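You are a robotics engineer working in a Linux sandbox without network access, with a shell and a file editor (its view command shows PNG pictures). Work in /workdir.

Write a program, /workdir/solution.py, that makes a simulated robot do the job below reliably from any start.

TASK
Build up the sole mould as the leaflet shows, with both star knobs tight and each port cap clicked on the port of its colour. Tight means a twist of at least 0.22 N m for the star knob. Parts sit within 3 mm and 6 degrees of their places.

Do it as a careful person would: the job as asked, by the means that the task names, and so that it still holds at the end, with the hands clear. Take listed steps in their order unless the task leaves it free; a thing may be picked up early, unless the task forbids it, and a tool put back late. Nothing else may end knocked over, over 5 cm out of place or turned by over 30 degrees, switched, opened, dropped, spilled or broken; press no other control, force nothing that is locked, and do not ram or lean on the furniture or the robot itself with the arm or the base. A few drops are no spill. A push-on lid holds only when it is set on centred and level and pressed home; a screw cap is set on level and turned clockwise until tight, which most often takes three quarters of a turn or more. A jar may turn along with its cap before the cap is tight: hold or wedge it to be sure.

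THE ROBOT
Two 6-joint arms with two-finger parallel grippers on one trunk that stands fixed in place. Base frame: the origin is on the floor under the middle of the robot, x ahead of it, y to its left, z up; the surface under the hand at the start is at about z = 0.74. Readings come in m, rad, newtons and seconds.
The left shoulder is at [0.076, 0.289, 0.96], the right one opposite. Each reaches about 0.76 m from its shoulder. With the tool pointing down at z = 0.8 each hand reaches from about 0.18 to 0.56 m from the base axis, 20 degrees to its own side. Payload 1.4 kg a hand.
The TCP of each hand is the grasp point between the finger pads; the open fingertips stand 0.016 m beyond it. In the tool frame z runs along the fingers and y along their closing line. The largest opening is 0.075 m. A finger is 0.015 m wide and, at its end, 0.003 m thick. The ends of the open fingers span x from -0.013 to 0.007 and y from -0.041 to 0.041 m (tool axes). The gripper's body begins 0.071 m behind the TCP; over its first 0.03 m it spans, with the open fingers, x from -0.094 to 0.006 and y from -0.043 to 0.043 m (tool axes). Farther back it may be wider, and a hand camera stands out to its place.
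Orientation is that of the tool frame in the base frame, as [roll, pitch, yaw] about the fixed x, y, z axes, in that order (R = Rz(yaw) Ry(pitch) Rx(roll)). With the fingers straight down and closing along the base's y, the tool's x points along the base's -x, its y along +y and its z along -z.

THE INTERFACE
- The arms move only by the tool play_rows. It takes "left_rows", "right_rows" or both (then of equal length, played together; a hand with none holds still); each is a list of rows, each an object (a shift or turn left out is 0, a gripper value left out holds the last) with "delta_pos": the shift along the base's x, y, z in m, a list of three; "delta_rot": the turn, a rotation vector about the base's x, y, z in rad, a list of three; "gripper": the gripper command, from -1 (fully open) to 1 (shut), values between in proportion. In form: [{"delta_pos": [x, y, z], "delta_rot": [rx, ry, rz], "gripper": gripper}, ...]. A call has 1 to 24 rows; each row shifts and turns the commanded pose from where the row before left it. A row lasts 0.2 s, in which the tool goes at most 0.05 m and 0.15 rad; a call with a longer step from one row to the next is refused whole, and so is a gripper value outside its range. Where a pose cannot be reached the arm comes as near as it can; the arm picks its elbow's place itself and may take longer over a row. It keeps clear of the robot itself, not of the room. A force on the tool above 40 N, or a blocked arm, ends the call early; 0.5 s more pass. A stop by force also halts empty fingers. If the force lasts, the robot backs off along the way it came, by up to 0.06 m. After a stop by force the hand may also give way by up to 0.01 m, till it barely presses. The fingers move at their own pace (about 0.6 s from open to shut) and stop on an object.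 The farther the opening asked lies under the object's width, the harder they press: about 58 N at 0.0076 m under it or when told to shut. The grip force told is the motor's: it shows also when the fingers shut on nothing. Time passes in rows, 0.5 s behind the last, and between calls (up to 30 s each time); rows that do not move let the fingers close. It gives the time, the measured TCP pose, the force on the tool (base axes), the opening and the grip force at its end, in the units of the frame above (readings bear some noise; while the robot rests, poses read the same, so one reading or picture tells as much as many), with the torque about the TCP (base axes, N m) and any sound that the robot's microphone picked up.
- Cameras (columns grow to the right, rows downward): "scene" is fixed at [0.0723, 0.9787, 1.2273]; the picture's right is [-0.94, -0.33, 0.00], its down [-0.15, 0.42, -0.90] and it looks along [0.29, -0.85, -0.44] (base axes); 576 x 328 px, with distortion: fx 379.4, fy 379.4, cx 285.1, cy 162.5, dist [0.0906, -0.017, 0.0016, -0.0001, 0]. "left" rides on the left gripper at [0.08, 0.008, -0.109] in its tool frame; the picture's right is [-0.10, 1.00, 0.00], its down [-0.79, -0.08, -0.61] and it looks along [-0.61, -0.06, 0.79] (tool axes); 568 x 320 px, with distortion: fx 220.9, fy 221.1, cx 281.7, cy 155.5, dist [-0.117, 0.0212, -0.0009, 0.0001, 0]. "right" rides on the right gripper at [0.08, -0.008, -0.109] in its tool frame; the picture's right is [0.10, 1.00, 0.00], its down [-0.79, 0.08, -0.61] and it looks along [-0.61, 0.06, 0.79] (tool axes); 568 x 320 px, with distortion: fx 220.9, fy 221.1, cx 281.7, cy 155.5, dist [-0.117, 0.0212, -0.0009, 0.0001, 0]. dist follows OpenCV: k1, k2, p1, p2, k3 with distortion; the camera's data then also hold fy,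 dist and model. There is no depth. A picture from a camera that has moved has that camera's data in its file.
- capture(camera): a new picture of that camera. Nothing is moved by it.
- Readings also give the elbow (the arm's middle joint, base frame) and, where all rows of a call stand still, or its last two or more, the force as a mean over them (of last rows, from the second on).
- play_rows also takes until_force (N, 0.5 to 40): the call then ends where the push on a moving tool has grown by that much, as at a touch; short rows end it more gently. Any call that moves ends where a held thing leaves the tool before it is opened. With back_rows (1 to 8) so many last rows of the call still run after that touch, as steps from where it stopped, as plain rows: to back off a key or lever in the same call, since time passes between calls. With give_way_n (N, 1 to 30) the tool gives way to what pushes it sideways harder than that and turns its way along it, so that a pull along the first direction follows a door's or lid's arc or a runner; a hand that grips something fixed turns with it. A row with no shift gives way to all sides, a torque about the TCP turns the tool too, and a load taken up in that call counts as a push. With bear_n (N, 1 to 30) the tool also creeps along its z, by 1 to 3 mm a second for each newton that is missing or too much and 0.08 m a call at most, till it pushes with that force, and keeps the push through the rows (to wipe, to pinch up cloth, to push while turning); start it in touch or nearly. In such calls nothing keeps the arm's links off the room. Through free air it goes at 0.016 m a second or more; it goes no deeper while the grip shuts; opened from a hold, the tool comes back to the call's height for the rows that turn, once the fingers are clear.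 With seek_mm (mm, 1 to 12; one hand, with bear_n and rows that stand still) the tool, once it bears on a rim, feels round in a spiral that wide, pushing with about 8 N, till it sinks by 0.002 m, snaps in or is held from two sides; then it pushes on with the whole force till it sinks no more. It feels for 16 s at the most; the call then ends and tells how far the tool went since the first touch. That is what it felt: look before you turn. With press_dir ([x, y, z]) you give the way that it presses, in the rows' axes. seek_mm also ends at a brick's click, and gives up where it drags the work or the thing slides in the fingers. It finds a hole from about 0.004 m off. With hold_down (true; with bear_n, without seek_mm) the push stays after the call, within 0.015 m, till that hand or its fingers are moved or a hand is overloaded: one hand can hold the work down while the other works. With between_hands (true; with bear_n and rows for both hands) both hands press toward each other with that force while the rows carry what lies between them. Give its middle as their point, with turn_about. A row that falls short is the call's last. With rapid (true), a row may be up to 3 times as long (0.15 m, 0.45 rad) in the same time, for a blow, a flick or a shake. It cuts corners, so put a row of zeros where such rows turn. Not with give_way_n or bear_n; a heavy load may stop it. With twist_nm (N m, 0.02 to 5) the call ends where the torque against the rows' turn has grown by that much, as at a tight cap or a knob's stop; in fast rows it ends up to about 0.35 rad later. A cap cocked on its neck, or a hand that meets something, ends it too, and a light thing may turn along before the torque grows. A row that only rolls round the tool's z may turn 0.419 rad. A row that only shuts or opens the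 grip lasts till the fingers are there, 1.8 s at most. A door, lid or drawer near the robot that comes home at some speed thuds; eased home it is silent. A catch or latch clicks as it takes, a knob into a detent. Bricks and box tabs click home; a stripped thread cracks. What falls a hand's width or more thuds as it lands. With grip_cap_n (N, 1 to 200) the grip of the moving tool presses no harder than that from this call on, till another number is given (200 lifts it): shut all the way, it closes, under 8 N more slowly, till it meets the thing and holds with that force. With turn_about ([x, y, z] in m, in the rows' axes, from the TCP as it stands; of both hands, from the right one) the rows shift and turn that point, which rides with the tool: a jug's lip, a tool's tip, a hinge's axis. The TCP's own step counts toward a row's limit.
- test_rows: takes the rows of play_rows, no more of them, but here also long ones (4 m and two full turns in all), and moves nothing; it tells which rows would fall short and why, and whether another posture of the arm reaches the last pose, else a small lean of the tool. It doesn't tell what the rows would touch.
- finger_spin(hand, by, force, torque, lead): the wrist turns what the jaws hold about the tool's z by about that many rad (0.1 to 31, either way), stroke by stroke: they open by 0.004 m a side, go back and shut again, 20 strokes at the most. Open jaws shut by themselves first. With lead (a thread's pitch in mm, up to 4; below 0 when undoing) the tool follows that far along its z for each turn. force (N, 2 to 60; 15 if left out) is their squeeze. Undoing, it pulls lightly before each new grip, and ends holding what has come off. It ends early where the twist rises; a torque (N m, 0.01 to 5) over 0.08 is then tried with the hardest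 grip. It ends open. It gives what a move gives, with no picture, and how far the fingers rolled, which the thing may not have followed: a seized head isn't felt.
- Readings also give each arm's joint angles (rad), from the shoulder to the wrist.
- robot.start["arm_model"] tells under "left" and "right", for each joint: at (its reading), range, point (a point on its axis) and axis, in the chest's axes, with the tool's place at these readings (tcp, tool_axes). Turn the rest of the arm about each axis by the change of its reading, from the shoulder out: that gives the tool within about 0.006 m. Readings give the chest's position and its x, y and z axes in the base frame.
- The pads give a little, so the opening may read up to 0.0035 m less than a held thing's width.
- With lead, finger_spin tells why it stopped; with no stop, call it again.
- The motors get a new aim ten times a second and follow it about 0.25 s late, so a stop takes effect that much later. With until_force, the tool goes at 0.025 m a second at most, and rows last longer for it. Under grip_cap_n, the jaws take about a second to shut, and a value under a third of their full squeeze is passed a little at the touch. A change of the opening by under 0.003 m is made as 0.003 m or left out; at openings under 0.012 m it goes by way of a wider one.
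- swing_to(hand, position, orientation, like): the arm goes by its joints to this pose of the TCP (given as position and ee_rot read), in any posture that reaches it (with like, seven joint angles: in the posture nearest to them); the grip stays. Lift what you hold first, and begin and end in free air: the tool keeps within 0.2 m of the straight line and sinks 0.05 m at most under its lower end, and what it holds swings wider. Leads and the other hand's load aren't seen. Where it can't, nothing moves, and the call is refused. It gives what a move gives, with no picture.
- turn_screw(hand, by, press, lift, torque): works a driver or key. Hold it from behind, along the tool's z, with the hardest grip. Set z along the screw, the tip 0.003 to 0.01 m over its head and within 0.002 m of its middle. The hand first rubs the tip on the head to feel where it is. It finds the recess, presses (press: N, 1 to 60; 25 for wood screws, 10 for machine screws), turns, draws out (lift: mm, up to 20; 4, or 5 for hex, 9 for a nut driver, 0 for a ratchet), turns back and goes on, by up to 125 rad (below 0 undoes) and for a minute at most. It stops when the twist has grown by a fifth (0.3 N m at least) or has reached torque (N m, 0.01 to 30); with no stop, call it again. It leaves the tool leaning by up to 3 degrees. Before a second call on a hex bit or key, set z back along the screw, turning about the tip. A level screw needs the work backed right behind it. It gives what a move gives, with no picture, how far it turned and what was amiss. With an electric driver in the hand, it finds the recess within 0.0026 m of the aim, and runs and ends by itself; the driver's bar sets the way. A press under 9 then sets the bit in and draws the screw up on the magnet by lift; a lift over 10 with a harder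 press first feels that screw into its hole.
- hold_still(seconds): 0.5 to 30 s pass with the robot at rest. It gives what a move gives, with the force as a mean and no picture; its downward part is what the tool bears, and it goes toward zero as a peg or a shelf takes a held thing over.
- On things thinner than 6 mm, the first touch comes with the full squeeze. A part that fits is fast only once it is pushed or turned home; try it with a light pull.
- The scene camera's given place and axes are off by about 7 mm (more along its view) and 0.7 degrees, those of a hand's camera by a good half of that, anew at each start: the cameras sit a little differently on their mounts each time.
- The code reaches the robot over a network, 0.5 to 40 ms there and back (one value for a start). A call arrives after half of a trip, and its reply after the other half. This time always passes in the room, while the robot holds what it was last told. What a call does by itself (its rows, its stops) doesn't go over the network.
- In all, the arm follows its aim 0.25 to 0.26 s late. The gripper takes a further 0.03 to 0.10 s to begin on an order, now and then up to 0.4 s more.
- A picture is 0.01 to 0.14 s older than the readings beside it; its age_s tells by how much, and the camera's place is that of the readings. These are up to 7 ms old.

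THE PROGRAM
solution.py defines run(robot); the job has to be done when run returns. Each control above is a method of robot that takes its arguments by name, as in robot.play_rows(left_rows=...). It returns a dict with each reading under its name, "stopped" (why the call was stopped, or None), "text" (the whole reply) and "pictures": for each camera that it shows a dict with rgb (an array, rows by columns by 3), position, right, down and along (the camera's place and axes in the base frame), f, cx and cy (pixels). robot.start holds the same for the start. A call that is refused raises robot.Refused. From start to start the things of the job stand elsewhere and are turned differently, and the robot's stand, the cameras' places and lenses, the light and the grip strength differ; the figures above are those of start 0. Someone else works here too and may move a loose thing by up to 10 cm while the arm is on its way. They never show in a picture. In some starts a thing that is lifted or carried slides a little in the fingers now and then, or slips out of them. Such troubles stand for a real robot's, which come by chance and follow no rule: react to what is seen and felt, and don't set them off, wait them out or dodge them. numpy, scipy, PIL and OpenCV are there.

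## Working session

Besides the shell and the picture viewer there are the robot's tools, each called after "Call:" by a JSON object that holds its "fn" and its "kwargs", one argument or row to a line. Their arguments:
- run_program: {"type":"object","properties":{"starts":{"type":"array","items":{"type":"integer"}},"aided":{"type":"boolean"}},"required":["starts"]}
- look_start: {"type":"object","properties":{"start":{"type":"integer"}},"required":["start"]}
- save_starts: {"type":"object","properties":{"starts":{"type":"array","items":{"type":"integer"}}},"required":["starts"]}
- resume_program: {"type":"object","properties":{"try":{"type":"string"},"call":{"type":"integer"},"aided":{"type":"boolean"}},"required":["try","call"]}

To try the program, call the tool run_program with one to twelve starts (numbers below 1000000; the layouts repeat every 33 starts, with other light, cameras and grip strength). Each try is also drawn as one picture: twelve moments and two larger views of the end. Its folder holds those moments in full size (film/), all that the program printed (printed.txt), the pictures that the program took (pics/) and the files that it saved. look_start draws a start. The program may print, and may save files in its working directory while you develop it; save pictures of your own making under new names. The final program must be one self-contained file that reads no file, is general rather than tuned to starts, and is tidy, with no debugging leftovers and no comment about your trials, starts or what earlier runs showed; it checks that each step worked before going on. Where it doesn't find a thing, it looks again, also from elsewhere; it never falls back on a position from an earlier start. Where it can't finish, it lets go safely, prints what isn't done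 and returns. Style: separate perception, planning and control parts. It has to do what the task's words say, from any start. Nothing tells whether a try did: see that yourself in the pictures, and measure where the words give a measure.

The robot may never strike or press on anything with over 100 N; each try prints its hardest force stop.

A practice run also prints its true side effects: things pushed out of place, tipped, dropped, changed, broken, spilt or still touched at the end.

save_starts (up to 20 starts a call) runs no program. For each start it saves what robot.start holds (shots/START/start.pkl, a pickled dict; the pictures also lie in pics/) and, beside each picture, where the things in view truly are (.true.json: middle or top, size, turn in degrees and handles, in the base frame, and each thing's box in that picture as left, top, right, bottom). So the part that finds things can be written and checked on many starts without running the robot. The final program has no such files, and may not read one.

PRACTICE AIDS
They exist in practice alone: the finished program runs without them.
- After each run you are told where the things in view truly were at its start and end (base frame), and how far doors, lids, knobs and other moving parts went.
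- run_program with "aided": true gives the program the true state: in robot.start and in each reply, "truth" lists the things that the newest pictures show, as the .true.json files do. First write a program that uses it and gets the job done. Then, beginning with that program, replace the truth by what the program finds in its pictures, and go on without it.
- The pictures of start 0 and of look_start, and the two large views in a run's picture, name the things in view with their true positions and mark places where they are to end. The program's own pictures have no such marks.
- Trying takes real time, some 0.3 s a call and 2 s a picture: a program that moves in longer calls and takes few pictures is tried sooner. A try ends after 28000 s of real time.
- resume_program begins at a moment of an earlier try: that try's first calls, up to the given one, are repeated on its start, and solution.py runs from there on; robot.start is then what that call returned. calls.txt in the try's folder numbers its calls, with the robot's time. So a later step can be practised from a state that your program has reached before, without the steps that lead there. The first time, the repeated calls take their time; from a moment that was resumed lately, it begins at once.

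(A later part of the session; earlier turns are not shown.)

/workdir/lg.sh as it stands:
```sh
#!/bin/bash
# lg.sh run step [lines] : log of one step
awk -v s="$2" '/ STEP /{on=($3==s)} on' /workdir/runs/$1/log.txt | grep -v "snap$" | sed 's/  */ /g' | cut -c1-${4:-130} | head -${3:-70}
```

```bash
cd /workdir && cat src/e_scene.py | tail -n +331
```

```text
        score, yaw = top.match(top.mean(lambda c: likeness(c, 'paper')), lambda a: (apply(turn(2, a), points), weights),
                               np.arange(-40, 41) * DEG)
        score, T = top.peaks(score, yaw, 1, .1)[0]
        self.leaflet = T if score > .15 * (weights > 0).sum() else None

    def follow(self, view, held=Solids([])):
        """Keeps the calibration up to date with a new picture. Gives the base's pose as that picture shows it."""
        self.locate([view])
        calibration, seen = self.calibration, None
        calibration.carry_on(.004)
        hiding = sum((p.kind.shape.solids.placed(self.pose_of(p), 1.5 * MM) for p in self.parts
                      if not p.hand and self.pose_of(p) is not None), held)
        for name, shape in LANDMARKS.items():
            T, doubt = calibration.mark(name), calibration.doubt_of(view, name)
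            fit = fit_pose([view], shape, T, 4 * doubt, hiding, (5, 3, 2, 1.5))
            if fit.hits > max(20, .45 * fit.edges):
                calibration.add(view, name, fit)
                seen = inv(view.camera) @ fit.pose if name == 'base' else seen
        calibration.solve()
        self.locate([view])
        return None if seen is None else view.camera @ seen

    # ---- the loose parts -----------------------------------------------------------------

    def best_views(self, views, kind, point, surroundings, count=5):
        """A few near views that show a place, from as different sides as there are."""
        probes = point + np.vstack([np.eye(3), -np.eye(3)[:2]]) * .7 * kind.radius * (1, 1, .3)
        worth = {v: v.shows(probes, v.blockers + surroundings).mean() ** 2 / norm(v.camera[:3, 3] - point) ** 2 for v in views}
        chosen = []
        while len(chosen) < count and worth and max(worth.values()) > 0:
            chosen.append(max(worth, key=worth.get))
            del worth[chosen[-1]]
            for view in worth:
                worth[view] *= min(1, .5 + norm(unit(view.camera[:3, 3] - point) - unit(chosen[-1].camera[:3, 3] - point)))
        return chosen

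    @staticmethod
    def judge(views, kind, fit, surroundings):
        """Rates a fit by its edges, by the colour within them and by how that colour ends at them."""
        points, inner, steps = apply(fit.pose, kind.body), [[0]], [[0]]
        for view in views:
            def like(pixels):
                return likeness(view.colours(pixels), kind.paint)

            edges = Edges(view, kind.shape, fit.pose, view.blockers + surroundings)
            inner.append(like(view.project(points[view.shows(points, view.blockers + surroundings)])))
            steps.append(abs(like(edges.pixels + 2 * edges.normals) - like(edges.pixels - 2 * edges.normals)))
        paint, contrast = np.concatenate(inner).mean(), np.concatenate(steps).mean()
        ends = sum(end_evidence(view, kind, fit.pose, view.blockers + surroundings) for view in views) if kind.ends else 0
        hits = fit.hits
        if kind.paint == 'steel' and abs(fit.pose[2, 2]) < .5:
            rods = [rod for view in views for rod in rod_evidence(view, fit.pose, view.blockers + surroundings)]
            hits = .35 * hits + .75 * fit.edges * np.mean(rods or [0])
        return Find((hits - .4 * fit.edges + 10 * ends) * paint, fit.pose, hits / max(fit.edges, 6 + 8 * len(views)), paint, contrast, ends)

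    def settle_fit(self, views, kind, T, surroundings, ground):
        """Fits a part that rests near pose T. On uneven ground it may lean."""
        corners = apply(T, kind.corners)
        level = np.ptp(ground.widened(4 * MM).at(corners)) < MM and abs(corners[:, 2].min() - ground.at(corners[0])) < 2 * MM
        finds = [fit_pose(views, kind.shape, T, doubt_about(T, kind.middle, (3, 3, .4), (.4, .4, 8)), surroundings)]
        if not level:
            lean = min(12., .012 / kind.radius / DEG / 2)
            doubt = doubt_about(T, kind.middle, (2.5, 2.5, 3), (lean, lean, min(5., lean)))
            T = search_pose(views, kind.shape, T, doubt, surroundings, (2.5, 1.5, 1))
            finds.append(fit_pose(views, kind.shape, T, doubt, surroundings, (3, 2, 1.5)))
        flat_find, *leaning = (self.judge(views, kind, fit, surroundings) for fit in finds)
        return leaning[0] if leaning and leaning[0].score > 1.1 * flat_find.score + 2 else flat_find

    def examine(self, views, part, spot, yaw, ground):
        """The best account of a part lying within a centimetre or so of a spot."""
        kind = part.kind
        levels = ground.levels(spot * (1, 1, 0) + grid_points(-1, 1, -1, 1, .25) * min(kind.radius, .04))
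        point = np.r_[spot[:2], levels[0] + kind.middle[2]]
        surroundings = self.surroundings(point, kind.radius, part)
        views = self.best_views(views, kind, point, surroundings)
        probes = [Probe(view, kind, point, surroundings) for view in views[:3]]
        shifts, step, guesses = grid_points(-12, 12, -12, 12, 1.5) * MM, min(18 * DEG, 4 * MM / kind.radius), []
        shifts = shifts[norm(shifts) < 13.5 * MM]
        for level, prop, pitch in itertools.product(levels if views else [], kind.props, kind.rests):
            for a in kind.yaws(pitch, step) if yaw is None else yaw + np.add.outer((0, np.pi), (-step, 0, step)).ravel():
                T = kind.resting(*spot[:2], level + prop, a, pitch)
                score = sum(probe.scores(T, shifts) for probe in probes)
                T = shift(*shifts[score.argmax()]) @ T
                if ground.bears(kind, T, 6 * MM):
                    guesses.append((score.max(), pitch, T))
        guesses.sort(key=lambda guess: -guess[0])
        guesses = guesses[:2] + [g for g in guesses[2:] if kind.symmetry == 1 or g[1] not in (guesses[0][1], guesses[1][1])][:1]
        finds = [self.settle_fit(views, kind, T, surroundings, ground) for score, _, T in guesses if score > .6 * guesses[0][0] > 0]
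        if kind.ends:
            over = shift(*kind.middle) @ turn(1, np.pi) @ shift(*-kind.middle)
            finds += [self.settle_fit(views, kind, find.pose @ over, surroundings, ground) for find in finds[:1]]
        return max(finds, key=lambda find: find.score, default=None)

    @staticmethod
    def spots(top, kind, free):
        """Places, with yaws where they tell, at which a top view looks like a part of this kind."""
        like = top.mean(lambda colours: likeness(colours, kind.paint))[..., 0]
        if kind.slotted or kind.paint not in ('metal', 'steel'):
            marks = top.mean(slots)[..., 0] * like * free if kind.slotted else like * free
            size = .3 * kind.radius / top.step
            response = cv2.GaussianBlur(marks, (0, 0), size) - cv2.GaussianBlur(marks, (0, 0), 4 * size)
            peaks = top.peaks(response * free, 0 * response, 4 if kind.slotted else 6, .02)
            yield from ((T[:3, 3], None) for score, T in peaks if score > max(.07, .25 * peaks[0][0]))
        if kind.paint in ('metal', 'steel', 'slate'):
            if kind.paint == 'steel':
                channels = top.mean(lambda colours: np.log(colours[..., 1] + .05))
                stripe = grid_points(-.024, .024, -.004, .004, top.step)
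                weights = np.cos(stripe[:, 1:2] / .004 * np.pi)
                weights -= weights.mean()
                template, pitch = lambda yaw: (apply(turn(2, yaw), stripe), 6 * weights / len(stripe)), np.pi / 2
            else:
                channels = np.dstack([top.field * top.free[..., None], like])
                template, pitch = functools.partial(outline_template, kind), 0
            score, yaw = top.match(channels, template, kind.yaws(pitch, 2 * top.step / kind.radius))
            yield from ((T[:3, 3], yaw_of(T) if kind.symmetry else None)
                        for score, T in top.peaks(score * free, yaw, 5 if kind.paint == 'steel' else 3, .02) if score > .35)

    def top_views(self, views, region, ground):
        """A fine top view for the small parts and a coarse one for the large, without what is known there."""
        broad = ground.widened(-18 * MM).widened(18 * MM)
        tops = [TopView(views, region, TABLE + z * MM, step * MM, broad) for z, step in ((17, 2), (29, 3.5))]
        for top in tops:
            top.free = top.seen & self.on_table(top.points, 0)
            on_base = apply(inv(self.base), top.points)[..., :2] / MM
            top.mould = (abs(on_base) < (141, 81)).all(-1)
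            for port in PORTS.values():
                top.free &= norm(on_base - port) > 16
            steps = cv2.morphologyEx(ground.at(top.points), cv2.MORPH_GRADIENT, np.ones((7, 7))) > MM
            top.field = top.mean(lambda colours: edge_field(170 * colours, 1.2), 2)
            top.field *= (np.where(steps, .4, 1) * self.on_table(top.points, .012))[..., None]
        return tops

    def on_table(self, points, margin):
        inside = (points[..., :2] @ self.table[:, :2].T + self.table[:, 2]).max(-1) < -margin
        if self.leaflet is not None:
            x, y, _ = np.moveaxis(apply(inv(self.leaflet), points), -1, 0)
            inside &= (x < -margin) | (abs(y) > .225 + margin)
        return inside

    def find_table(self, views):
        top = TopView(views, self.REGION, TABLE, 5 * MM)
        bare = top.mean(lambda colours: likeness(colours, 'table'))[..., 0] > .5
        bare = cv2.morphologyEx(np.uint8(bare), cv2.MORPH_OPEN, np.ones((5, 5))) > 0
        marks = [apply(T, shape.corners[0]) for shape, T in self.fixtures()]
        self.table = hull(np.vstack([top.points[bare]] + marks)[:, :2])

    def rack_places(self, name):
        places = {'pin': [(*p, 0) for p in RACK_PINS], 'sprue': [(*RACK_SPRUE, RACK_HEIGHT - 8)]}.get(name, [])
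        return [self.calibration.mark('parts board') @ shift(*np.array(p) * MM) for p in places]

    def confirm(self, views, part, T, doubt):
        """Fits a part where it is expected."""
        point = apply(T, part.kind.middle)
        surroundings = self.surroundings(point, part.kind.radius, part)
        views = self.best_views(views, part.kind, point, surroundings)
        return self.judge(views, part.kind, fit_pose(views, part.kind.shape, T, doubt, surroundings), surroundings)

    @staticmethod
    def slides(part, view):
        """The twists about the point of contact by which a held part may be seen to have slid: along its weight, or any way if it is heavy."""
        kind, grasp = part.kind, part.grasp
        ray = unit(grasp.touch - (inv(view.tool) @ view.camera)[:3, 3])
        moves = [unit(way * (1, 0, 1)) * length * MM for way in (-view.tool[2, :3], part.down) for length in np.arange(-5, 25.1, 1.25)]
        moves = [move for move in moves if norm(np.cross(move, ray)) > max(1.5 * MM, .3 * norm(move))]
        moves += list(np.roll(grid_points(-7.5, 10, -10, 10, 1.25), -1, 1) * MM) if kind.mass or kind.symmetry > 1 else []
        pads = np.roll(grid_points(0, 15, -5, 5, 5), -1, 1) * MM
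        moves = [move for move in moves if kind.shape.solids.distance(apply(grasp.tool, pads - move)).min() < MM]
        turns = list(itertools.product((0,), (-2, 0, 2), (-2, 0, 2) if kind.symmetry == 1 else (0,)))
        return np.array([np.r_[move, np.array(angles) * DEG] for move in moves + [np.zeros(3)] for angles in turns])

    def in_hand(self, views, part, doubt):
        """Fits a part between the fingers, once as it was held and once as it may have slid. Poses are in the tool frame.

        The doubt is about the point of contact. The second find is None unless it is clearly the better one.
        """
        kind, contact, slides = part.kind, part.grasp.held @ part.grasp.contact, self.slides(part, views[0])
        A, back, views = adjoint(part.grasp.contact), inv(part.grasp.contact), [view.from_tool() for view in views]

        def broken(T):
            return part.name == 'pin' and all(barrel_is_broken(view, T) for view in views)

        steady = self.judge(views, kind, fit_pose(views, kind.shape, part.grasp.held, A @ doubt @ A.T), Solids([]))
        guesses, refuted = [], broken(steady.pose)
        for pitch, spin in itertools.product(np.arange(-18, 19, 6) * DEG if kind.symmetry == 1 else (0,),
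                                             kind.yaws(0, 9 * DEG) if kind.symmetry > 1 else (0,)):
            T = contact @ turn(1, pitch) @ back @ turn(2, spin)
            edges = [Edges(view, kind.shape, T, view.blockers) for view in views]
            twists = slides @ adjoint(inv(T) @ contact).T
            score = sum(e.agreement(twists, 1.5) for e in edges) / np.sqrt(sum(len(e.points) for e in edges) + 20)
            score -= (((slides + (0, 0, 0, 0, pitch, 0)) / SLIDE) ** 2).sum(1) / 10 * (not refuted)
            guesses += [(score[k], T @ from_twist(twists[k])) for k in np.argsort(-score)[:40]]
        T = next((T for _, T in sorted(guesses, key=lambda guess: -guess[0]) if not broken(T)), None)
        if T is None:
            return steady, None
        A = adjoint(inv(T) @ contact)
        slid = self.judge(views, kind, fit_pose(views, kind.shape, T, A @ spread(np.array([.8, .4, .8]), 1.5) @ A.T, reaches=(3, 2, 1.5)), Solids([]))
        better = slid.share > max(steady.share + (.08 if kind.mass else .2), .55) and slid.paint > .8 * steady.paint
        return steady, slid if better or refuted and slid.share > .4 else None

    def on_seat(self, views, part, seat, up_to):
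        """Fits a part that stands on its seat or above it; a large one may be cocked. Gives the find and its height over the seat."""
        kind, seat = part.kind, (self.base if len(views) > 1 or views[0].base is None else views[0].base) @ seat
        surroundings = self.surroundings(seat[:3, 3], kind.radius, part)
        guesses = [shift(z=z) @ seat for z in np.arange(0, up_to, 2.5 * MM)]
        for z in np.arange(4 * MM, up_to, 10 * MM) if kind.symmetry == 1 else ():
            doubt = doubt_about(seat, kind.middle, (.7, .7, 3), np.array([1, 1, .1]) * .3 / kind.radius)
            guesses.append(search_pose(views, kind.shape, shift(z=z) @ seat, doubt, surroundings, (3, 2, 1.5)))
        finds = [self.judge(views, kind, fit_pose(views, kind.shape, T, spread(np.array([.4, .4, 1]), .5), surroundings, (2, 1.5)), surroundings)
                 for T in guesses]
        find = max(finds, key=lambda find: find.share - .1 * (find is not finds[0]))
        return find, (apply(find.pose, kind.middle) - apply(seat, kind.middle))[2]

    def gone(self, views):
        """The loose parts whose places these pictures show bare."""
        for part in self.parts:
            if part.loose:
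                points, likes = apply(part.pose, part.kind.body), []
                for view in views:
                    if norm(view.camera[:3, 3] - points[0]) < .3 and view.shows(points, view.blockers).all():
                        if view.shows(points, self.surroundings(points.mean(0), .05, part)).mean() > .7:
                            likes.append(likeness(view.colours(view.project(points)), part.kind.paint).mean())
                if likes and max(likes) < .1:
                    yield part

    def taken(self, kind, T, but=None):
        """Whether something else is known to be there, or nothing at all."""
        points = apply(T, kind.body)
        if sum(norm(void - apply(T, kind.middle)) < kind.radius for void in self.voids) > 1:
            return True
        others = [(p.kind, self.pose_of(p)) for p in self.parts if p is not but and not p.hand and self.pose_of(p) is not None]
        return any((other.shape.solids.placed(U).distance(points) < 0).mean() > .25
                   or (kind.shape.solids.placed(T).distance(apply(U, other.body)) < 0).mean() > .25 for other, U in others)

    def search(self, views, region=REGION, wanted=None):
        """Looks in some pictures for all parts whose place is not known, for the large ones first."""
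        ground = Relief(self.fixtures())
        tops = self.top_views(views, region, ground)
        for name, kind in sorted(KINDS.items(), key=lambda item: -np.ptp(item[1].corners[:, :2])):
            missing = sorted((p for p in self.parts if p.name == name and p.missing), key=lambda p: p is wanted)
            if not missing:
                continue
            part, top, tried = missing[-1], tops[int(kind.radius > .05)], []
            self.cover(tops)
            self.assign(missing, [self.confirm(views, part, T, doubt_about(T, (0, 0, 0), (1.5, 1.5, .4), (1.5, 1.5, 1)))
                                  for T in self.rack_places(name)])
            for area in (~top.mould, top.mould):
                for spot, yaw in self.spots(top, kind, top.free & area) if missing or part is wanted else []:
                    good = [f for _, f in tried if f and kind.accepts(f, .1) and not self.taken(kind, f.pose)]
                    if yaw is not None and len(good) >= len(missing):
                        break
                    if not any(norm((apply(f.pose, kind.middle) - spot)[:2]) < .012 for f in good):
                        tried.append((spot, self.examine(views, part, spot, yaw, ground)))
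                self.assign(missing, [find for _, find in tried])
            tried.sort(key=lambda t: -t[1].share * t[1].paint if t[1] else -.15)
            self.hints[name] = [(apply(f.pose, kind.middle), yaw_of(f.pose)) if f and f.paint > .3 else (spot, None) for spot, f in tried
                                if (missing or f and kind.accepts(f, -.1)) and not (f and self.taken(kind, f.pose))][:5]

    def cover(self, tops):
        """Takes the places of the known parts out of the search."""
        for part, top in itertools.product(self.parts, tops):
            if part.loose:
                middle = apply(part.pose, part.kind.middle)
                near = top.free & (norm(top.points - middle) < part.kind.radius + .02)
                top.free[near] = part.kind.shape.solids.placed(part.pose).distance(top.points[near] * (1, 1, 0) + middle * (0, 0, 1)) > 2 * MM

    def assign(self, missing, finds):
        """Gives the best finds to the missing parts of a kind, and takes those off the list."""
        for find in sorted(filter(None, finds), key=lambda find: -find.share * min(find.paint, .7) * (1 + find.contrast)):
            if missing and missing[0].kind.accepts(find) and not self.taken(missing[0].kind, find.pose):
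                missing.pop().lay(find.pose)
```

```bash
cd /workdir && cat src/f_planning.py
```

```text
# ======================================================================================
# Planning
# ======================================================================================

HOVER = 40 * MM
CLEARANCE = 14 * MM
GAP = 18 * MM                   # by so much the fingers open wider than a part
CLUTTER = TABLE + 38 * MM       # a part that has not been found may reach this high
STROKE_STEP = .135
STROKE_ROWS = 24
FIRST_TURN = 70 * DEG           # a knob is turned at least this far before it is first let go
SLACKS = np.array([0, 2, 4, 8]) * MM
MARGINS = ((0, np.inf), (2, 5), (5, .6))        # how near the gripper comes to other things (mm), and the price of that
TIGHT_MARGINS = ((-2, np.inf), (0, 3), (2, 1))
TOUCHES = np.array([(0, 0, 3), (0, 0, 8), (0, 0, 11), (0, 0, 13), (3, 0, 13), (-2, 0, 13)]) * MM


class Grasp(namedtuple('Grasp', 'tool touch width opening')):
    """The tool's pose in a part's frame, where in the tool frame the fingers touch, and their gap on and off the part."""

    @property
    def contact(self):
        return self.tool @ shift(*self.touch)

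    @property
    def held(self):
        return inv(self.tool)

    @property
    def cost(self):
        return (self.touch[2] / (16 * MM)) ** 2 + abs(self.touch[0]) / (6 * MM)


def closing_skin(width, opening):
    """The opened gripper, and the room that its fingertips sweep as they close on a part of that width."""
    tips = [skin[skin[:, 2] > 0] for skin in (gripper_skin(width), gripper_skin((width + opening) / 2))]
    return np.vstack([gripper_skin(opening), *tips])


@functools.cache
def grasps_for(kind, gap):
    """The ways to hold a part: each grip, from each direction round the closing line, more or less deep."""
    tumbles, grasps = len(kind.rests) > 1, []
    for grip, width in kind.grips:
        endwise = abs(grip[2, 1]) > .5
        angles = np.arange(-165, 181, 15) if endwise else np.arange(-172.5, 181, 7.5) if tumbles else np.arange(-45, 46, 7.5)
        if endwise and not kind.symmetry:
            angles = (-90, -30, 0, 30, 90)
        opening = min(OPEN, width + gap)
        skins = np.vstack([gripper_skin(opening), gripper_skin(width + 8 * MM)])
        for side, angle, touch in itertools.product((0, np.pi) if kind.symmetry or endwise else (0,), angles, TOUCHES):
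            tool = grip @ turn(2, side) @ tool_pose((0, 0, 0), 0, angle * DEG) @ shift(*-touch)
            if kind.shape.solids.distance(apply(tool, skins)).min() > 1.5 * MM:
                grasps.append(Grasp(tool, touch, width, opening))
    return grasps


def spins_of(kind):
    """Turns about its z axis that leave a part as it was."""
    count = kind.symmetry or 24
    return np.array([turn(2, 2 * np.pi * k / count) for k in range(count)])


def levelled(kind, T):
    """The same pose of a round part, with its y axis level."""
    return T if kind.symmetry or lean_of(T) < 3 * DEG else T @ turn(2, np.arctan2(T[2, 1], T[2, 0]))


class Planner:
    """Rates tool poses and finds ways for the arms, against the scene as it stands. In a tight place it keeps less distance."""

    def __init__(self, scene, but=None, tight=False):
        self.scene, self.calibration = scene, scene.calibration
        self.relief, self.gap = scene.relief(but), 6 * MM if tight else GAP
        self.margins = [(self.relief.widened(margin * MM), price) for margin, price in (TIGHT_MARGINS if tight else MARGINS)]
        self.wide, self.safe = self.relief.widened(12 * MM), self.relief.widened(12 * MM)
        self.safe.height = np.maximum(self.safe.height, CLUTTER)

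    def costs(self, hand, tools, skin, hover):
        """What it costs to come down to each of a stack of tool poses; infinite where that cannot be."""
        linkage, flat_tools = self.calibration.linkages[hand], tools.reshape(-1, 4, 4)
        tilt = np.arccos(np.clip(-flat_tools[:, 2, 2], -1, 1))
        roll = abs(flat_tools[:, 2, 1])
        cost = np.where((tilt < 61 * DEG) & (roll < .4), (tilt / (35 * DEG)) ** 2 + 2 * roll, np.inf)
        ok = np.isfinite(cost)
        cost[ok] += np.maximum(*(linkage.strain(self.calibration.angles(hand, shift(z=lift) @ flat_tools[ok])) for lift in (0, hover)))
        tips = skin[:, 2] > -12 * MM
        for relief, price in self.margins:
            ok = np.isfinite(cost)
            room = np.minimum((relief.clearance(flat_tools[ok], skin[tips]) - 1.2 * MM) / (1.5 * MM),
                              (relief.clearance(flat_tools[ok], skin[~tips]) - 3 * MM) / (5 * MM))
            cost[ok] += np.where(room > 0, np.maximum(1 - room, 0) ** 2 / len(self.margins), price)
        for T in self.scene.mishaps:
            near = norm((flat_tools[:, :3, 3] - T[:3, 3]) * (1, 1, .25)) < .02
            cost += 2.5 * near * (np.tensordot(flat_tools[:, :3, :3], T[:3, :3]) > 1 + 2 * np.cos(20 * DEG))
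        return cost.reshape(tools.shape[:-2])

    def room(self, hand, postures, points):
        tools = np.array([self.calibration.true_frames(hand, q, 0)[-1] for q in postures])
        return self.safe.clearance(tools, points).min()

    def way(self, hand, start, goal, points, clearance):
        """Postures that lead up from one posture, then over everything to another; points ride on the tool."""
        raised = self.calibration.linkages[hand].raised
        lifts = [next((h for h in np.arange(0, .16, .01) if self.room(hand, [raised(q, h)], points) > clearance), .1)
                 for q in (start, goal)]
        most, best = 0, None
        for more, detour in itertools.product(np.arange(0, .15, .02), (False, True)):
            up, down = ([raised(q, h) for h in np.linspace(0, lift + more, 1 + int(np.ceil((lift + more) / .03)))]
                        for q, lift in zip((start, goal), lifts))
            middle = [np.r_[q[0], .25, 1.5, 1.2, q[4:]] for q in (up[-1], down[-1])] * detour
            across = [up[-1], *middle, down[-1]]
            room = self.room(hand, np.vstack([np.linspace(a, b, 3 + int(norm(b - a) / .06)) for a, b in zip(across, across[1:])]), points)
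            if room > most:
                most, best = room, (up[1:], middle + down[::-1])
            if room > clearance:
                break
        if best is None:
            self.scene.mishaps.append(self.calibration.true_frames(hand, goal, 0)[-1])
            raise Trouble(f'no clear way for the {hand} arm')
        return best

    def poke(self, point, opening):
        """The hand and the tool pose with which to set the fingertips on a point."""
        tips = [(tilt, (FINGER[0, 2 if tilt > 0 else 1] if tilt else FINGER[0, 1:3].mean(), 0, FINGER[0, 0])) for tilt in range(-10, 41, 10)]
        tools = np.array([tool_pose(point, yaw * DEG, tilt * DEG) @ shift(*-np.array(tip) * MM) for yaw in range(0, 360, 15) for tilt, tip in tips])
        costs = {hand: self.costs(hand, shift(z=6 * MM) @ tools, gripper_skin(opening), hover=25 * MM) for hand in HANDS}
        hand = min(HANDS, key=lambda hand: costs[hand].min())
        if not np.isfinite(costs[hand].min()):
            raise Trouble('no room for the fingertips')
        return hand, tools[costs[hand].argmin()]

    def stroke(self, kind, seat):
        """The hand and its tool poses, in the seat's frame, for the longest clockwise turn that it can give a knob."""
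        (grip, width), best = kind.grips[0], (-np.inf, None, None)
        for hand, tilt in itertools.product(HANDS, np.arange(-10, 41, 10) * DEG):
            tools = np.array([tool_pose((0, 0, grip[2, 3]), yaw, tilt) @ shift(z=-5 * MM) for yaw in np.arange(0, -4 * np.pi, -STROKE_STEP)])
            easy = self.costs(hand, seat @ tools, closing_skin(width, width + GAP), hover=15 * MM) < .35 + (tilt / (35 * DEG)) ** 2
            ends = np.flatnonzero(np.diff(np.r_[0, easy, 0])).reshape(-1, 2)
            for first, last in ends:
                if (last - first) * STROKE_STEP - 3 * abs(tilt) > best[0] and last - first > 3:
                    best = (last - first) * STROKE_STEP - 3 * abs(tilt), hand, tools[max(first, (first + last - STROKE_ROWS) // 2):last][:STROKE_ROWS + 1]
        if best[1] is None:
            raise Trouble('no room to turn the knob')
        return best[1:]

    def viewpoints(self, point, distance):
        """Tool poses from which a hand's camera sees a point at about that distance, with their costs."""
        found = []
        for hand, farther in itertools.product(HANDS, (0, .015, .03, .05)):
            camera = self.calibration.mount(hand)
            aims = [shift(*-apply(camera, unit(np.array([x, -.22, 1])) * (distance + farther))) for x in (-.4, 0, .4)]
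            tools = np.array([tool_pose(point, yaw * DEG, tilt * DEG) @ aim for aim in aims
                              for yaw in range(0, 360, 15) for tilt in range(-30, 31, 10)])
            tools = tools[np.isfinite(self.calibration.linkages[hand].strain(self.calibration.angles(hand, tools)))]
            tools = tools[self.safe.clearance(tools, gripper_skin(OPEN)) > CLEARANCE + MM]
            cost = self.costs(hand, tools, gripper_skin(OPEN), hover=0) + farther / .025
            found += [(c, hand, T, unit((T @ camera)[:3, 3] - point)) for c, T in zip(cost, tools) if np.isfinite(c)]
        return found


class Route:
    """How a part gets to its seat: at once, or by way of free spots where it is set down and taken anew."""

    def __init__(self, planner, part, step=None):
        self.planner, self.part, self.kind, self.step = planner, part, part.kind, step
        self.seat = step and planner.scene.base @ shift(z=step.release) @ step.seat
        self.regrasp = 6. if part.name == 'pin' else 3.
        self.grasps = grasps_for(self.kind, planner.gap)
        self.stations, self.onward = [], None

    def rate(self, hand, poses, grasps, slacks=(0,), hover=HOVER):
        """Costs by pose of the part and by grasp; poses is a stack for all grasps, or one for each.

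        At a price, the tool may stay higher by one of the slacks.
        """
        tools = poses.reshape(len(poses), -1, 4, 4) @ np.array([g.tool for g in grasps])
        cost, widths = np.empty(tools.shape[:2]), np.array([g.width for g in grasps])
        for width, opening in {(g.width, g.opening) for g in grasps}:
            alike, skin = widths == width, closing_skin(width, opening)
            cost[:, alike] = np.min([self.planner.costs(hand, shift(z=slack) @ tools[:, alike], skin, hover) + slack / (2 * MM)
                                     for slack in slacks], 0)
        return cost

    def free_spots(self, T):
        """Level places, not too close together, that have room for the part in the attitude of pose T."""
        planner, radius = self.planner, self.kind.radius
        outline = hull(apply(T, self.kind.corners)[:, :2])
        foot = grid_points(-radius, radius, -radius, radius, min(radius / 3, .012))
        foot = foot[(foot[:, :2] @ outline[:, :2].T + outline[:, 2]).max(1) < 4 * MM]
        points, under = self.places, self.places[:, None] + foot
        free = (planner.wide.at(under).max(1) < points[:, 2] + MM) & (self.sunk.at(under).min(1) > points[:, 2] - MM)
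        points, spots = points[free], []
        points = points[planner.scene.on_table(points[:, None] + foot, .02).all(1)]
        while len(points) and len(spots) < 8:
            spots.append(points[0])
            points = points[norm(points - points[0]) > .06]
        return spots

    def list_places(self):
        """Points on the table and the boards; the uncrowded ones between the arms come first."""
        relief = self.planner.relief
        points = grid_points(.24, .56, -.3, .6, .01)
        points[:, 2] = relief.at(points)
        points = points[points[:, 2] < TABLE + (BOARD_HEIGHT + 1) * MM]
        crowding = (relief.at(points[:, None] + grid_points(-.05, .05, -.05, .05, .01)) - points[:, 2:]).clip(0, .03).mean(1)
        self.places = points[np.argsort(norm(points[:, :2] - (.35, 0)) + 30 * crowding)]
        self.sunk = relief.widened(-6 * MM)

    def leaning(self, poses, grasps):
        """By pose and grasp, how a part is let go to come to rest in that pose; it may lean to spare the hand a steep tilt."""
        contacts = np.array([g.contact for g in grasps])
        placed = poses[:, None] @ contacts
        tilt = np.arctan2(-placed[..., 2, 0], -placed[..., 2, 2])
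        lean = np.sign(tilt) * np.clip(abs(tilt) - 30 * DEG, 0, self.kind.leeway)
        turns = np.tile(np.eye(4), (*lean.shape, 1, 1))
        turns[..., :3, :3] = Rotation.from_rotvec(lean.reshape(-1, 1) * (0, 1, 0)).as_matrix().reshape(*lean.shape, 3, 3)
        leant = placed @ turns @ np.linalg.inv(contacts)
        leant[..., 2, 3] = -(leant[..., 2, :3] @ self.kind.corners.T).min(-1)
        return leant

    def put_costs(self, hand, grasps, slacks=(0,)):
        """For each station and grasp, the cost and the pose of setting the part down there."""
        costs, poses = [], []
        for variants, spots in self.stations:
            options = self.leaning(variants, grasps)
            askew = np.arccos(np.clip((options[..., 2, :3] * variants[:, None, 2, :3]).sum(-1), -1, 1))
            for spot in spots:
                cost = self.rate(hand, shift(*spot) @ options, grasps, slacks) + 3 * askew
                costs.append(cost.min(0))
                poses.append(shift(*spot) @ options[cost.argmin(0), np.arange(len(grasps))])
        return np.array(costs), np.array(poses)

    def add_stations(self, pitch):
        """Adds free spots at which the part can rest at that pitch."""
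        for yaw in self.kind.yaws(pitch, 30 * DEG if pitch or self.kind.symmetry == 1 else np.pi):
            T = self.kind.resting(0, 0, 0, yaw, pitch)
            self.stations.append((T @ spins_of(self.kind), self.free_spots(T)[:4 if pitch else 8]))

    def plan_stations(self, pitch):
        """Adds stations, and finds what it costs to go on from each."""
        self.list_places()
        self.add_stations(pitch)
        poses = [shift(*spot) @ variants for variants, spots in self.stations for spot in spots]
        if not poses:
            raise Trouble('no free spot on the table')
        take = {h: np.array([self.rate(h, T, self.grasps).min(0) for T in poses]) + [g.cost for g in self.grasps] for h in HANDS}
        put = {h: self.put_costs(h, self.grasps)[0] for h in HANDS}
        for _ in range(3):
            self.onward = self.regrasp + np.min([(take[h] + self.holding[h]).min(1) for h in HANDS], 0)
            self.holding = {h: np.minimum(self.holding[h], (put[h] + self.onward[:, None]).min(0)) for h in HANDS}

    def seat_costs(self, hand, grasps, slacks=(0,)):
        """Costs by spin and grasp. A push along the fingers is the surest, and only that way can it be a hard one."""
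        slant = np.array([np.arccos(np.clip(-g.tool[2, 2], -1, 1)) for g in grasps])
        turns = (0, -FIRST_TURN / 2, -FIRST_TURN) if self.part.name == 'knob' else (0,)
        hover = max(HOVER, self.step.hover - self.step.release)
        costs = [self.rate(hand, self.seat @ turn(2, angle) @ spins_of(self.kind), grasps, slacks, hover) for angle in turns]
        return np.mean(costs, 0) + (slant / (18 * DEG if self.part.name.endswith('cap') else 30 * DEG)) ** 2

    def pick(self):
        """The cost of the best route, and the hand, the part's pose and the grasp that it begins with."""
        poses = levelled(self.kind, self.part.pose) @ spins_of(self.kind)
        first = {h: self.rate(h, poses, self.grasps) + [g.cost for g in self.grasps] for h in HANDS}
        self.holding = {h: self.seat_costs(h, self.grasps).min(0) for h in HANDS}
        for stops, pitch in enumerate((0, np.pi / 2) if lean_of(self.part.pose) > 45 * DEG else (0,), 1):
            if min((first[h] + self.holding[h]).min() for h in HANDS) > stops * (self.regrasp + 1.5):
                self.plan_stations(pitch)
        hand = min(HANDS, key=lambda h: (first[h] + self.holding[h]).min())
        total = first[hand] + self.holding[hand]
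        spin, index = np.unravel_index(total.argmin(), total.shape)
        return total.min(), hand, poses[spin], self.grasps[index]

    def aside(self, hand, grasp):
        """The easiest pose in which to set a held part down on a free spot."""
        self.list_places()
        for pitch in self.kind.rests[::-1] if self.part.name == 'pin' else self.kind.rests:
            self.add_stations(pitch)
            cost, poses = self.put_costs(hand, [grasp], SLACKS)
            if cost.min(initial=np.inf) < 6:
                break
        if not np.isfinite(cost.min(initial=np.inf)):
            raise Trouble(f'no place to put the {self.part.name}')
        return poses[cost.argmin(), 0]

    def put(self, hand, grasp):
        """Where a held part goes next: whether that is its seat, and its pose there."""
        seat = self.seat_costs(hand, [grasp], SLACKS[:2] if self.step.fastened else SLACKS)[:, 0]
        if not self.stations and not np.isfinite(seat.min()):
            self.plan_stations(0)
        if self.stations:
            cost, poses = self.put_costs(hand, [grasp], SLACKS)
            total = cost[:, 0] + np.minimum(self.onward, 50)
            if total.min() < seat.min():
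                return False, poses[total.argmin(), 0]
        if not np.isfinite(seat.min()):
            raise Trouble(f'no place to put the {self.part.name}')
        return True, self.seat @ spins_of(self.kind)[seat.argmin()]
```

```bash
cd /workdir && ./lg.sh 044_start86 14 120 170; ./lg.sh 044_start86 15 90 170
```

```text
[902] STEP 14 knob t 1124.9
[910] inspect knob ['0.78', '0.78'] paint 0.97 ends 0.0 lean 0 [-1.5 0.6 0.2]
[910] knob left tight False cost 2.7 tilt 30 touch [0. 0. 3.]
[914] before 0.65 paint 0.90 [-1.3 -0.6 -0.3 0. 0.1 0.6]
[919] at grasp [ 0.2 -0.3 3.1 -0.2 -0. -0. ]
[920] width 0.0328 0.035
[923] in hand 1 0.70 p0.61 e0.0 [-0.6 0.1 -0.1 -0.3 -0.4 -0.9] base [0.2 0.2 0.1]
[923] true-est (tool axes) [-1.7 0.5 1.6] tilt 1 est 0.5
[927] in hand 1 0.79 p0.93 e0.0 [ 0.1 0. -0.1 -0. -0. -0.2] base [-0.2 0.6 0.1]
[927] true-est (tool axes) [-0.9 -0.2 1.6] tilt 0 est 0.1
[930] in hand 1 0.79 p0.96 e0.0 [ 0.1 -0. -0.1 -0. 0. -0.1] base [-0.2 0.5 -0.1]
[930] true-est (tool axes) [-1.4 -0.6 1.4] tilt 1 est 0.7
[934] over seat [ 0.1 0.6 2.9 0.3 0.1 -0.2]
[935] lower 0 N [-0.1 -0.8 7.2 -0.2 0.1 -0.2] -1.8
[936] lower 0 N [-0.1 -0.6 7. -0.2 0.1 -0.2] -3.5
[937] lower 2 N [-0.3 0.3 6.2 -0.3 0.1 -0.1] -5.0
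[938] lower 4 N [-0.4 -1.1 5.2 -0.3 0. 0. ] -7.3
[939] lower 4 N [-0.3 -1. 5.3 -0.3 0. 0. ] -7.9
[942] pull 1.8060744527460537 1.1694820071226468 [10.0, -2.0, -1.5]
[943] fitted True 5.3
[947] TRUE knob [-112.8 0.2 60. ] z [47. 72.] tilt 0 yaw 74.0
[947] STEP 15 knob t 1180.6
[955] inspect knob ['0.69', '0.70'] paint 0.90 ends 0.0 lean 0 [-1.2 -0.9 0.1]
[955] knob right tight False cost 2.1 tilt 22 touch [0. 0. 3.]
[958] before 0.77 paint 0.92 [-0.2 -0.4 -0.1 0. 0. 0.3]
[963] at grasp [-0.8 0.8 1.1 0.2 -0. 0.3]
[964] width 0.0321 0.035
[968] in hand 1 0.79 p0.79 e0.0 [-1.1 0. -0.4 -1.9 -0.5 -0.4] base [-0.3 0.1 0.5]
[968] true-est (tool axes) [-1.6 0.1 1.1] tilt 2 est 1.6
[972] in hand 1 0.72 p0.87 e0.0 [ 0.1 0.1 -0.2 0. 0. 0. ] base [ 0.2 -0.1 -0.2]
[972] true-est (tool axes) [-0.9 -0.6 1. ] tilt 0 est 0.5
[976] in hand 1 0.79 p0.86 e0.0 [ 0.1 0. -0.2 -0. 0. -0.1] base [ 0.2 0.4 -0.1]
[976] true-est (tool axes) [-1.8 -2.3 1.1] tilt 0 est 0.3
[980] over seat [-2.2 -0.9 1.7 -0.4 0.2 -0.1]
[981] lower 0 N [-0.2 -2.2 9.1 0. -0. -0.3] -0.2
[982] lower 2 N [-0.7 -2.3 8.3 0. 0. -0.3] -1.6
[983] lower 4 N [-0.9 -2.3 8.1 0. -0.1 -0.2] -3.9
[986] pull 13.918304307321328 -4.663708297653045 [5.5, 8.1, 0.5]
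[987] fitted False 8.1
[996] in hand 2 0.71 p0.86 e0.0 [ 0.3 -0.1 -0.1 0.5 -2.2 -1.6] base [ 1. -0.2 -0.4]
[996] true-est (tool axes) [-2.1 -1.2 1.2] tilt 5 est 3.0
[1000] over seat [-2.2 -0.8 1.3 -0.2 0.3 0.1]
[1001] lower 0 N [-1.7 -1.3 8.5 -0.4 0.5 -0. ] -6.6
[1002] lower 2 N [-2.2 -1.2 8.2 -0.3 0.3 -0.3] -5.9
[1003] lower 4 N [-2.2 -1.7 7.7 -0.5 0.4 -0.3] -10.6
[1006] pull nan nan [-1.9, -3.3, -3.2]
[1007] fitted False 7.7
[1012] in hand 1 0.77 p0.87 e0.0 [ 0. -0.1 0.3 0.1 0.2 0.1] base [ 1.1 -0.4 -0.2]
[1012] true-est (tool axes) [-2.1 -0.5 2. ] tilt 0 est 0.5
[1016] over seat [-0.9 0.5 1.2 -0. 0.1 -0. ]
[1017] lower 0 N [-0.9 0.6 8.7 0.1 0.1 -0. ] -4.6
[1018] lower 2 N [-1.1 0.1 8.4 0.9 0.2 0.1] 1.0
[1019] lower 4 N [-1.6 -0.3 7.5 0.8 0.5 0.2] -2.8
[1022] pull 1.4744269236335317 -56.01363332161039 [-2.7, -5.8, -6.7]
[1023] fitted True 7.5
[1025] out of reach for the right arm.
[1025] index -2147483648 is out of bounds for axis 0 with size 900. FAULT ^^^^^^^^^^^^^^^^^^^^^^
 File "/workdir/sol.py", line 1625, in room
 return self.safe.clearance(tools, points).min()
 ~~~~~~~~~~~~~~~~~~~^^^^^^^^^^^^^^^
 File "/workdir/sol.py", line 1047, in clearance
 least.append((placed[..., 2] - self.at(placed)).min(1))
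 ~~~~~~~^^^^^^^^
 File "/workdir/sol.py", line 1039, in at
 return self.height[y, x]
 ~~~~~~~~~~~^^^^^^
IndexError: index -2147483648 is out of bounds for axis 0 with size 900

[1025] index -2147483648 is out of bounds for axis 0 with size 900. FAULT ^^^^^^^^^^^^^^^^^^^^^^
 File "/workdir/sol.py", line 1625, in room
 return self.safe.clearance(tools, points).min()
 ~~~~~~~~~~~~~~~~~~~^^^^^^^^^^^^^^^
 File "/workdir/sol.py", line 1047, in clearance
 least.append((placed[..., 2] - self.at(placed)).min(1))
 ~~~~~~~^^^^^^^^
 File "/workdir/sol.py", line 1039, in at
 return self.height[y, x]
 ~~~~~~~~~~~^^^^^^
IndexError: index -2147483648 is out of bounds for axis 0 with size 900

[1025] index -2147483648 is out of bounds for axis 0 with size 900. FAULT ^^^^^^^^^^^^^^^^^^^^^^
 File "/workdir/sol.py", line 1625, in room
 return self.safe.clearance(tools, points).min()
 ~~~~~~~~~~~~~~~~~~~^^^^^^^^^^^^^^^
 File "/workdir/sol.py", line 1047, in clearance
 least.append((placed[..., 2] - self.at(placed)).min(1))
 ~~~~~~~^^^^^^^^
 File "/workdir/sol.py", line 1039, in at
 return self.height[y, x]
 ~~~~~~~~~~~^^^^^^
IndexError: index -2147483648 is out of bounds for axis 0 with size 900

[1025] index -2147483648 is out of bounds for axis 0 with size 900. FAULT ^^^^^^^^^^^^^^^^^^^^^^
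 File "/workdir/sol.py", line 1625, in room
 return self.safe.clearance(tools, points).min()
 ~~~~~~~~~~~~~~~~~~~^^^^^^^^^^^^^^^
 File "/workdir/sol.py", line 1047, in clearance
 least.append((placed[..., 2] - self.at(placed)).min(1))
 ~~~~~~~^^^^^^^^
 File "/workdir/sol.py", line 1039, in at
 return self.height[y, x]
 ~~~~~~~~~~~^^^^^^
IndexError: index -2147483648 is out of bounds for axis 0 with size 900

[1025] index -2147483648 is out of bounds for axis 0 with size 900. FAULT ^^^^^^^^^^^^^^^^^^^^^^
 File "/workdir/sol.py", line 1625, in room
 return self.safe.clearance(tools, points).min()
 ~~~~~~~~~~~~~~~~~~~^^^^^^^^^^^^^^^
 File "/workdir/sol.py", line 1047, in clearance
 least.append((placed[..., 2] - self.at(placed)).min(1))
 ~~~~~~~^^^^^^^^
```

```bash
cd /workdir && cat src/b_robot.py; sed -n '1004,1026p' runs/044_start86/texts.txt | cut -c1-260 | head -5; grep -n "^10[012][0-9] " runs/044_start86/texts.txt | cut -c1-330 | tail -8
```

```text
# ======================================================================================
# Models
# ======================================================================================

class Shape:
    """A rigid body: solids for clearance and occlusion, edges for fitting. Built in mm."""

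    def __init__(self):
        self.solids = Solids([])
        self.corners = []
        self.edges = np.zeros((0, 13))      # point, tangent, both face normals, crease shows
        self.barrels = []                   # x, y, radius, bottom, top of round sides

    def solid(self, corners):
        self.corners.append(np.array(corners) * MM)
        self.solids += Solids([hull(self.corners[-1])])
        return self

    def edge(self, points, tangents, one, other, crease):
        n = len(points)
        faces = [np.broadcast_to(f, (n, 3)) for f in (one, other)]
        self.edges = np.vstack([self.edges, np.c_[points * MM, tangents, *faces, np.full(n, crease)]])
        return self

    def rim(self, outline, z, step, up=1, crease=True, closed=True):
        """The edge of a level face; the outline runs anticlockwise round the material."""
        points, tangents = along(np.c_[outline, np.full(len(outline), z)], step, closed)
        return self.edge(points, tangents, (0, 0, up), np.cross(tangents, (0, 0, 1)), crease)

    def hole(self, x, y, radius, z, up=1):
        return self.rim(circle(x, y, radius * 1.035, 12)[::-1], z, 99, up)

    def block(self, outline, bottom, top):
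        return self.solid([(*p, z) for p in outline for z in (bottom, top)])

    def prism(self, outline, bottom, top, step, crease=True):
        self.rim(outline, top, step, 1, crease).rim(outline, bottom, step, -1, crease)
        return self.block(outline, bottom, top)

    def cylinder(self, radius, bottom, top, lower=(0, 0), upper=(0, 0), x=0, y=0):
        """A cylinder whose ends may be chamfered, each by a width and a height."""
        profile = [(0, bottom), (radius - lower[0], bottom), (radius, bottom + lower[1]),
                   (radius, top - upper[1]), (radius - upper[0], top), (0, top)]
        profile = np.array(list(dict.fromkeys(profile)), float)
        normals, ring = unit(np.diff(profile, axis=0))[:, ::-1] * (1, -1), circle(0, 0, 1, 8 + 2 * int(radius))
        for (r, z), *faces in zip(profile[1:-1], normals, normals[1:]):
            self.edge(np.c_[r * ring + (x, y), z + 0 * ring[:, 0]], np.c_[ring[:, ::-1] * (-1, 1), 0 * ring[:, 0]],
                      *(np.c_[out * ring, up + 0 * ring[:, 0]] for out, up in faces), False)
        self.barrels.append(np.array([x, y, radius, bottom + lower[1], top - upper[1]]) * MM)
        return self.solid([(*p, z) for r, z in profile[1:-1] for p in circle(x, y, r, 10)])

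    def outline(self, eye):
        """Points and tangents of the edges that an eye, given in the body's frame, can see."""
        e = self.edges
        one, other = (((eye - e[:, :3]) * e[:, k:k + 3]).sum(1) > 0 for k in (6, 9))
        rows = [e[(one != other) | (one & other & (e[:, 12] > 0)), :6]]
        for x, y, radius, bottom, top in self.barrels:
            away = eye[:2] - (x, y)
            if norm(away) > 1.5 * radius:
                n = max(1, int((top - bottom) / (3 * MM)))
                for side in (-1, 1):
                    a = np.arctan2(away[1], away[0]) + side * np.arccos(radius / norm(away))
                    rows.append([(x + radius * np.cos(a), y + radius * np.sin(a),
                                  bottom + (top - bottom) * (k + .5) / n, 0, 0, 1) for k in range(n)])
        rows = np.vstack(rows)
        rows = rows[~self.solids.placed(np.eye(4), -0.5 * MM).hide(rows[:, :3], eye)]
        return rows[:, :3], rows[:, 3:]


# Sections of a finger in the tool frame: z, back x, front x, thickness (mm).
FINGER = np.array([(15.7, -4.4, 6.5, 2.8), (8.2, -11.4, 6.9, 4.2), (0, -18.4, 7, 5.5), (-10, -27, 7, 7.6),
                   (-20, -37, 7.3, 10.7), (-32, -49, 7.3, 15.9), (-45, -63, 7, 21.7), (-57, -97, 7, 24.4),
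                   (-71, -97, 7, 24.4)])
PALM = box(-94, 8, -50, 50), -105, -66
OPEN = 75 * MM


def gripper_shape(width):
    """Fingers and palm at an opening, with the finger edges that the hand's camera sees."""
    shape, half = Shape(), width / MM / 2
    for side in (-1, 1):
        for a, b in ((0, 3), (3, 6), (6, 7), (7, 8)):
            shape.solid([(x, side * (half + t), z) for z, back, front, thick in FINGER[[a, b]]
                         for x in (back, front) for t in (0, thick)])
        outer = [(6.9, 3.1, 14), (6.8, 4.6, 6), (7.2, 5.8, -2), (6.5, 7.6, -10), (7.4, 10.7, -20),
                 (7.3, 15.9, -32), (7, 21.7, -45)]
        inner = [(2.7, 0, 15.8), (-4.4, 0, 15.7), (-11.4, 0, 8.2), (-18.4, 0, -.1), (-24.1, 0, -11.4)]
        for line in (outer, inner, [(6.8, .6, 15.4), (6.9, 2.5, 15.4)]):
            points = (np.array(line) + (0, half, 0)) * (1, side, 1)
            shape.edge(*along(points, 3, False), (1, 0, 0), (1, 0, 0), True)
    return shape.block(*PALM)


@functools.lru_cache(32)
def gripper_skin(width):
    """Points on the fingers, the palm, the wrist and the camera, dense enough to test clearance with."""
    points, body = [], box(-97, 10, -46, 46)
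    for z in (15.7, 12, 8, 4, 0, -5, -10, -16, -23, -30, -37, -45, -51, -57, -68):
        back, front, thick = (np.interp(-z, -FINGER[:, 0], FINGER[:, k]) for k in (1, 2, 3))
        corners = [(back, 0), (front, 0), (front, thick), (back, thick * (1 if z < -50 else .6))]
        section = np.vstack([corners, along(corners, 14)[0]]) + (0, width / MM / 2)
        points += [(x, side * y, z) for x, y in section for side in (-1, 1)]
    points += [(x, y, -66) for x in np.linspace(-98, 10, 10) for y in np.linspace(-45, 45, 9)]
    points += [(*p, z) for p in np.vstack([body, along(body, 16)[0]]) for z in (-85, -105)]
    points += [(*p, z) for p in circle(-44, 0, 40, 14) for z in (-130, -160, -190)]
    points += [(x, y, z) for x, z in ((72, -112), (80, -106), (89, -100), (97, -109), (105, -120), (86, -136), (50, -116),
                                      (30, -116)) for y in (-22, -11, 0, 11, 22)]
    return np.array(points) * MM


class Linkage:
    """The nominal kinematics of one arm, in six joint angles."""
    AXES = (2, 1, 1, 1, 0, 2)
    LINKS = [shift(), shift(.02), shift(z=.264), shift(-.06, 0, .245), shift(z=.0741), shift()]
    TOOL = shift(.0444, 0, .1662)
    MASSES = ((1, (0, 0, .13), 1.2), (2, (-.05, 0, .13), 1.), (3, (0, 0, .04), .45),
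              (4, (0, 0, .02), .4), (5, (0, 0, .07), .7))
    LOW = np.array([-1.9, -1.1, .58, -1.5, -1.3, -2.02])
    HIGH = np.array([1.9, 2., 2.85, 1.5, 1.3, 2.02])
    EASE = np.array([.3, .3, .5, .1, .3, .15])
    STRAIN = np.array([1, 1, 6, 1, 1, 1])
    BENT = .85      # the elbow's angle that leaves room for the arm's sag

    def __init__(self, hand, chest):
        self.origin = np.array(chest) + (.06, .3 if hand == 'left' else -.3, 0)

    def frames(self, q):
        """The frame of every joint, then that of the tool."""
        frames = [shift(*self.origin)]
        for link, axis, angle in zip(self.LINKS, self.AXES, q):
            frames.append(frames[-1] @ link @ turn(axis, angle))
        return frames[1:] + [frames[-1] @ self.TOOL]

    def twists(self, frames):
        """What each joint's turning does, as columns in the base frame."""
        axes = np.array([F[:3, a] for F, a in zip(frames, self.AXES)])
        return np.c_[np.cross([F[:3, 3] for F in frames[:6]], axes), axes].T

    def gravity(self, q, load):
        """The joint torques that the arm's weight and a load at the TCP cause."""
        frames = self.frames(q)
        twists, torque = self.twists(frames), np.zeros(6)
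        for k, centre, mass in self.MASSES + ((6, (0, 0, 0), load),):
            x, y, _ = apply(frames[k], centre)
            torque[:k + 1] += np.array([0, 0, -1, -y, x, 0]) @ twists[:, :k + 1] * 9.81 * mass
        return torque

    def angles(self, T):
        """Joint angles for one tool pose or a stack of them, limits aside; NaN out of reach."""
        R = T[..., :3, :3]
        x, y, z = np.moveaxis(T[..., :3, 3] - R @ self.TOOL[:3, 3] - self.origin, -1, 0)
        q0 = np.arctan2(y, x)
        radial = np.cos(q0)[..., None] * R[..., 0, :] + np.sin(q0)[..., None] * R[..., 1, :]
        across = np.cos(q0)[..., None] * R[..., 1, :] - np.sin(q0)[..., None] * R[..., 0, :]
        pitch = np.arctan2(radial[..., 2], R[..., 2, 2]) % (2 * np.pi)
        upper, fore, wrist = self.LINKS[2][2, 3], self.LINKS[3][:3, 3], self.LINKS[4][2, 3]
        out = np.hypot(x, y) - self.LINKS[1][0, 3] - wrist * np.sin(pitch)
        up = z - wrist * np.cos(pitch)
        c = (out ** 2 + up ** 2 - upper ** 2 - fore @ fore) / (2 * upper * norm(fore))
        bend = np.arccos(np.where(abs(c) <= 1, c, np.nan))
        q1 = np.arctan2(out, up) - np.arctan2(norm(fore) * np.sin(bend), upper + norm(fore) * c)
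        q2 = bend - np.arctan2(fore[0], fore[2])
        return np.stack([q0, q1, q2, pitch - q1 - q2, -np.arcsin(np.clip(across[..., 2], -1, 1)),
                         np.arctan2(across[..., 0], across[..., 1])], -1)

    def strain(self, q):
        """A cost for postures near a joint's limit or near full stretch; infinite beyond."""
        room = np.minimum(q - self.LOW, self.HIGH - q)
        cost = np.maximum(1 - room / self.EASE, 0) ** 2 @ self.STRAIN
        return np.where((room > 0).all(-1), cost, np.inf)

    def raised(self, q, lift):
        """A posture with the tool that much higher, drawn in and tilted where the arm needs it."""
        *_, wrist, _, _, T = self.frames(q)
        inward = unit((self.origin + (.22, 0, 0) - wrist[:3, 3]) * (1, 1, 0))
        for pull in np.arange(0, .2, .005):
            higher = self.angles(shift(*inward * pull) @ shift(z=lift) @ T)
            if higher[2] > min(q[2], self.BENT) - 1e-6:
                return np.clip(higher, np.minimum(self.LOW, q), np.maximum(self.HIGH, q))
        return q


def tool_pose(position, yaw=0., tilt=0., roll=0.):
    """Fingers down, the camera towards the robot at yaw 0; tilt points them away from the camera."""
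    return flat(*position, yaw) @ turn(1, np.pi - tilt) @ turn(0, roll)


PLATFORM = Shape().block(box(-150, 161, -460, 460), 800, 862).block(box(-150, 115, -365, 365), 862, 1060)
830:1020 play_rows [('right_rows', 9)] None F[-8.6, -10.5, -0.5] M[0.87, 0.07, 0.06] w0.0318 | 
831:1021 play_rows [('right_rows', 6)] None F[-6.4, -9.6, -3.6] M[1.0, 0.0, 0.05] w0.0319 | 
832:1022 play_rows [('right_rows', 6)] None F[-2.7, -5.8, -6.7] M[1.04, 0.03, -0.01] w0.0321 | 
833:1023 play_rows [('right_rows', 6)] None F[5.9, 6.9, -0.8] M[-0.02, 0.3, -0.02] w0.0321 | 
834:1024 play_rows [('right_rows', 1)] None F[-3.3, -5.6, -2.7] M[1.15, 0.0, 0.01] w0.0321 | 
835:1025 play_rows [('right_rows', 1)] None F[3.4, 2.8, -1.8] M[-0.03, 0.07, 0.01] w0.0491 | 
836:1026 play_rows [('right_rows', 1)] None F[1.7, 1.1, 0.0] M[0.05, 0.05, -0.02] w0.0591 | 
837:1027 play_rows [('right_rows', 15)] None F[4.2, -2.4, 1.5] M[0.0, 0.08, -0.07] w0.0591 | 
```

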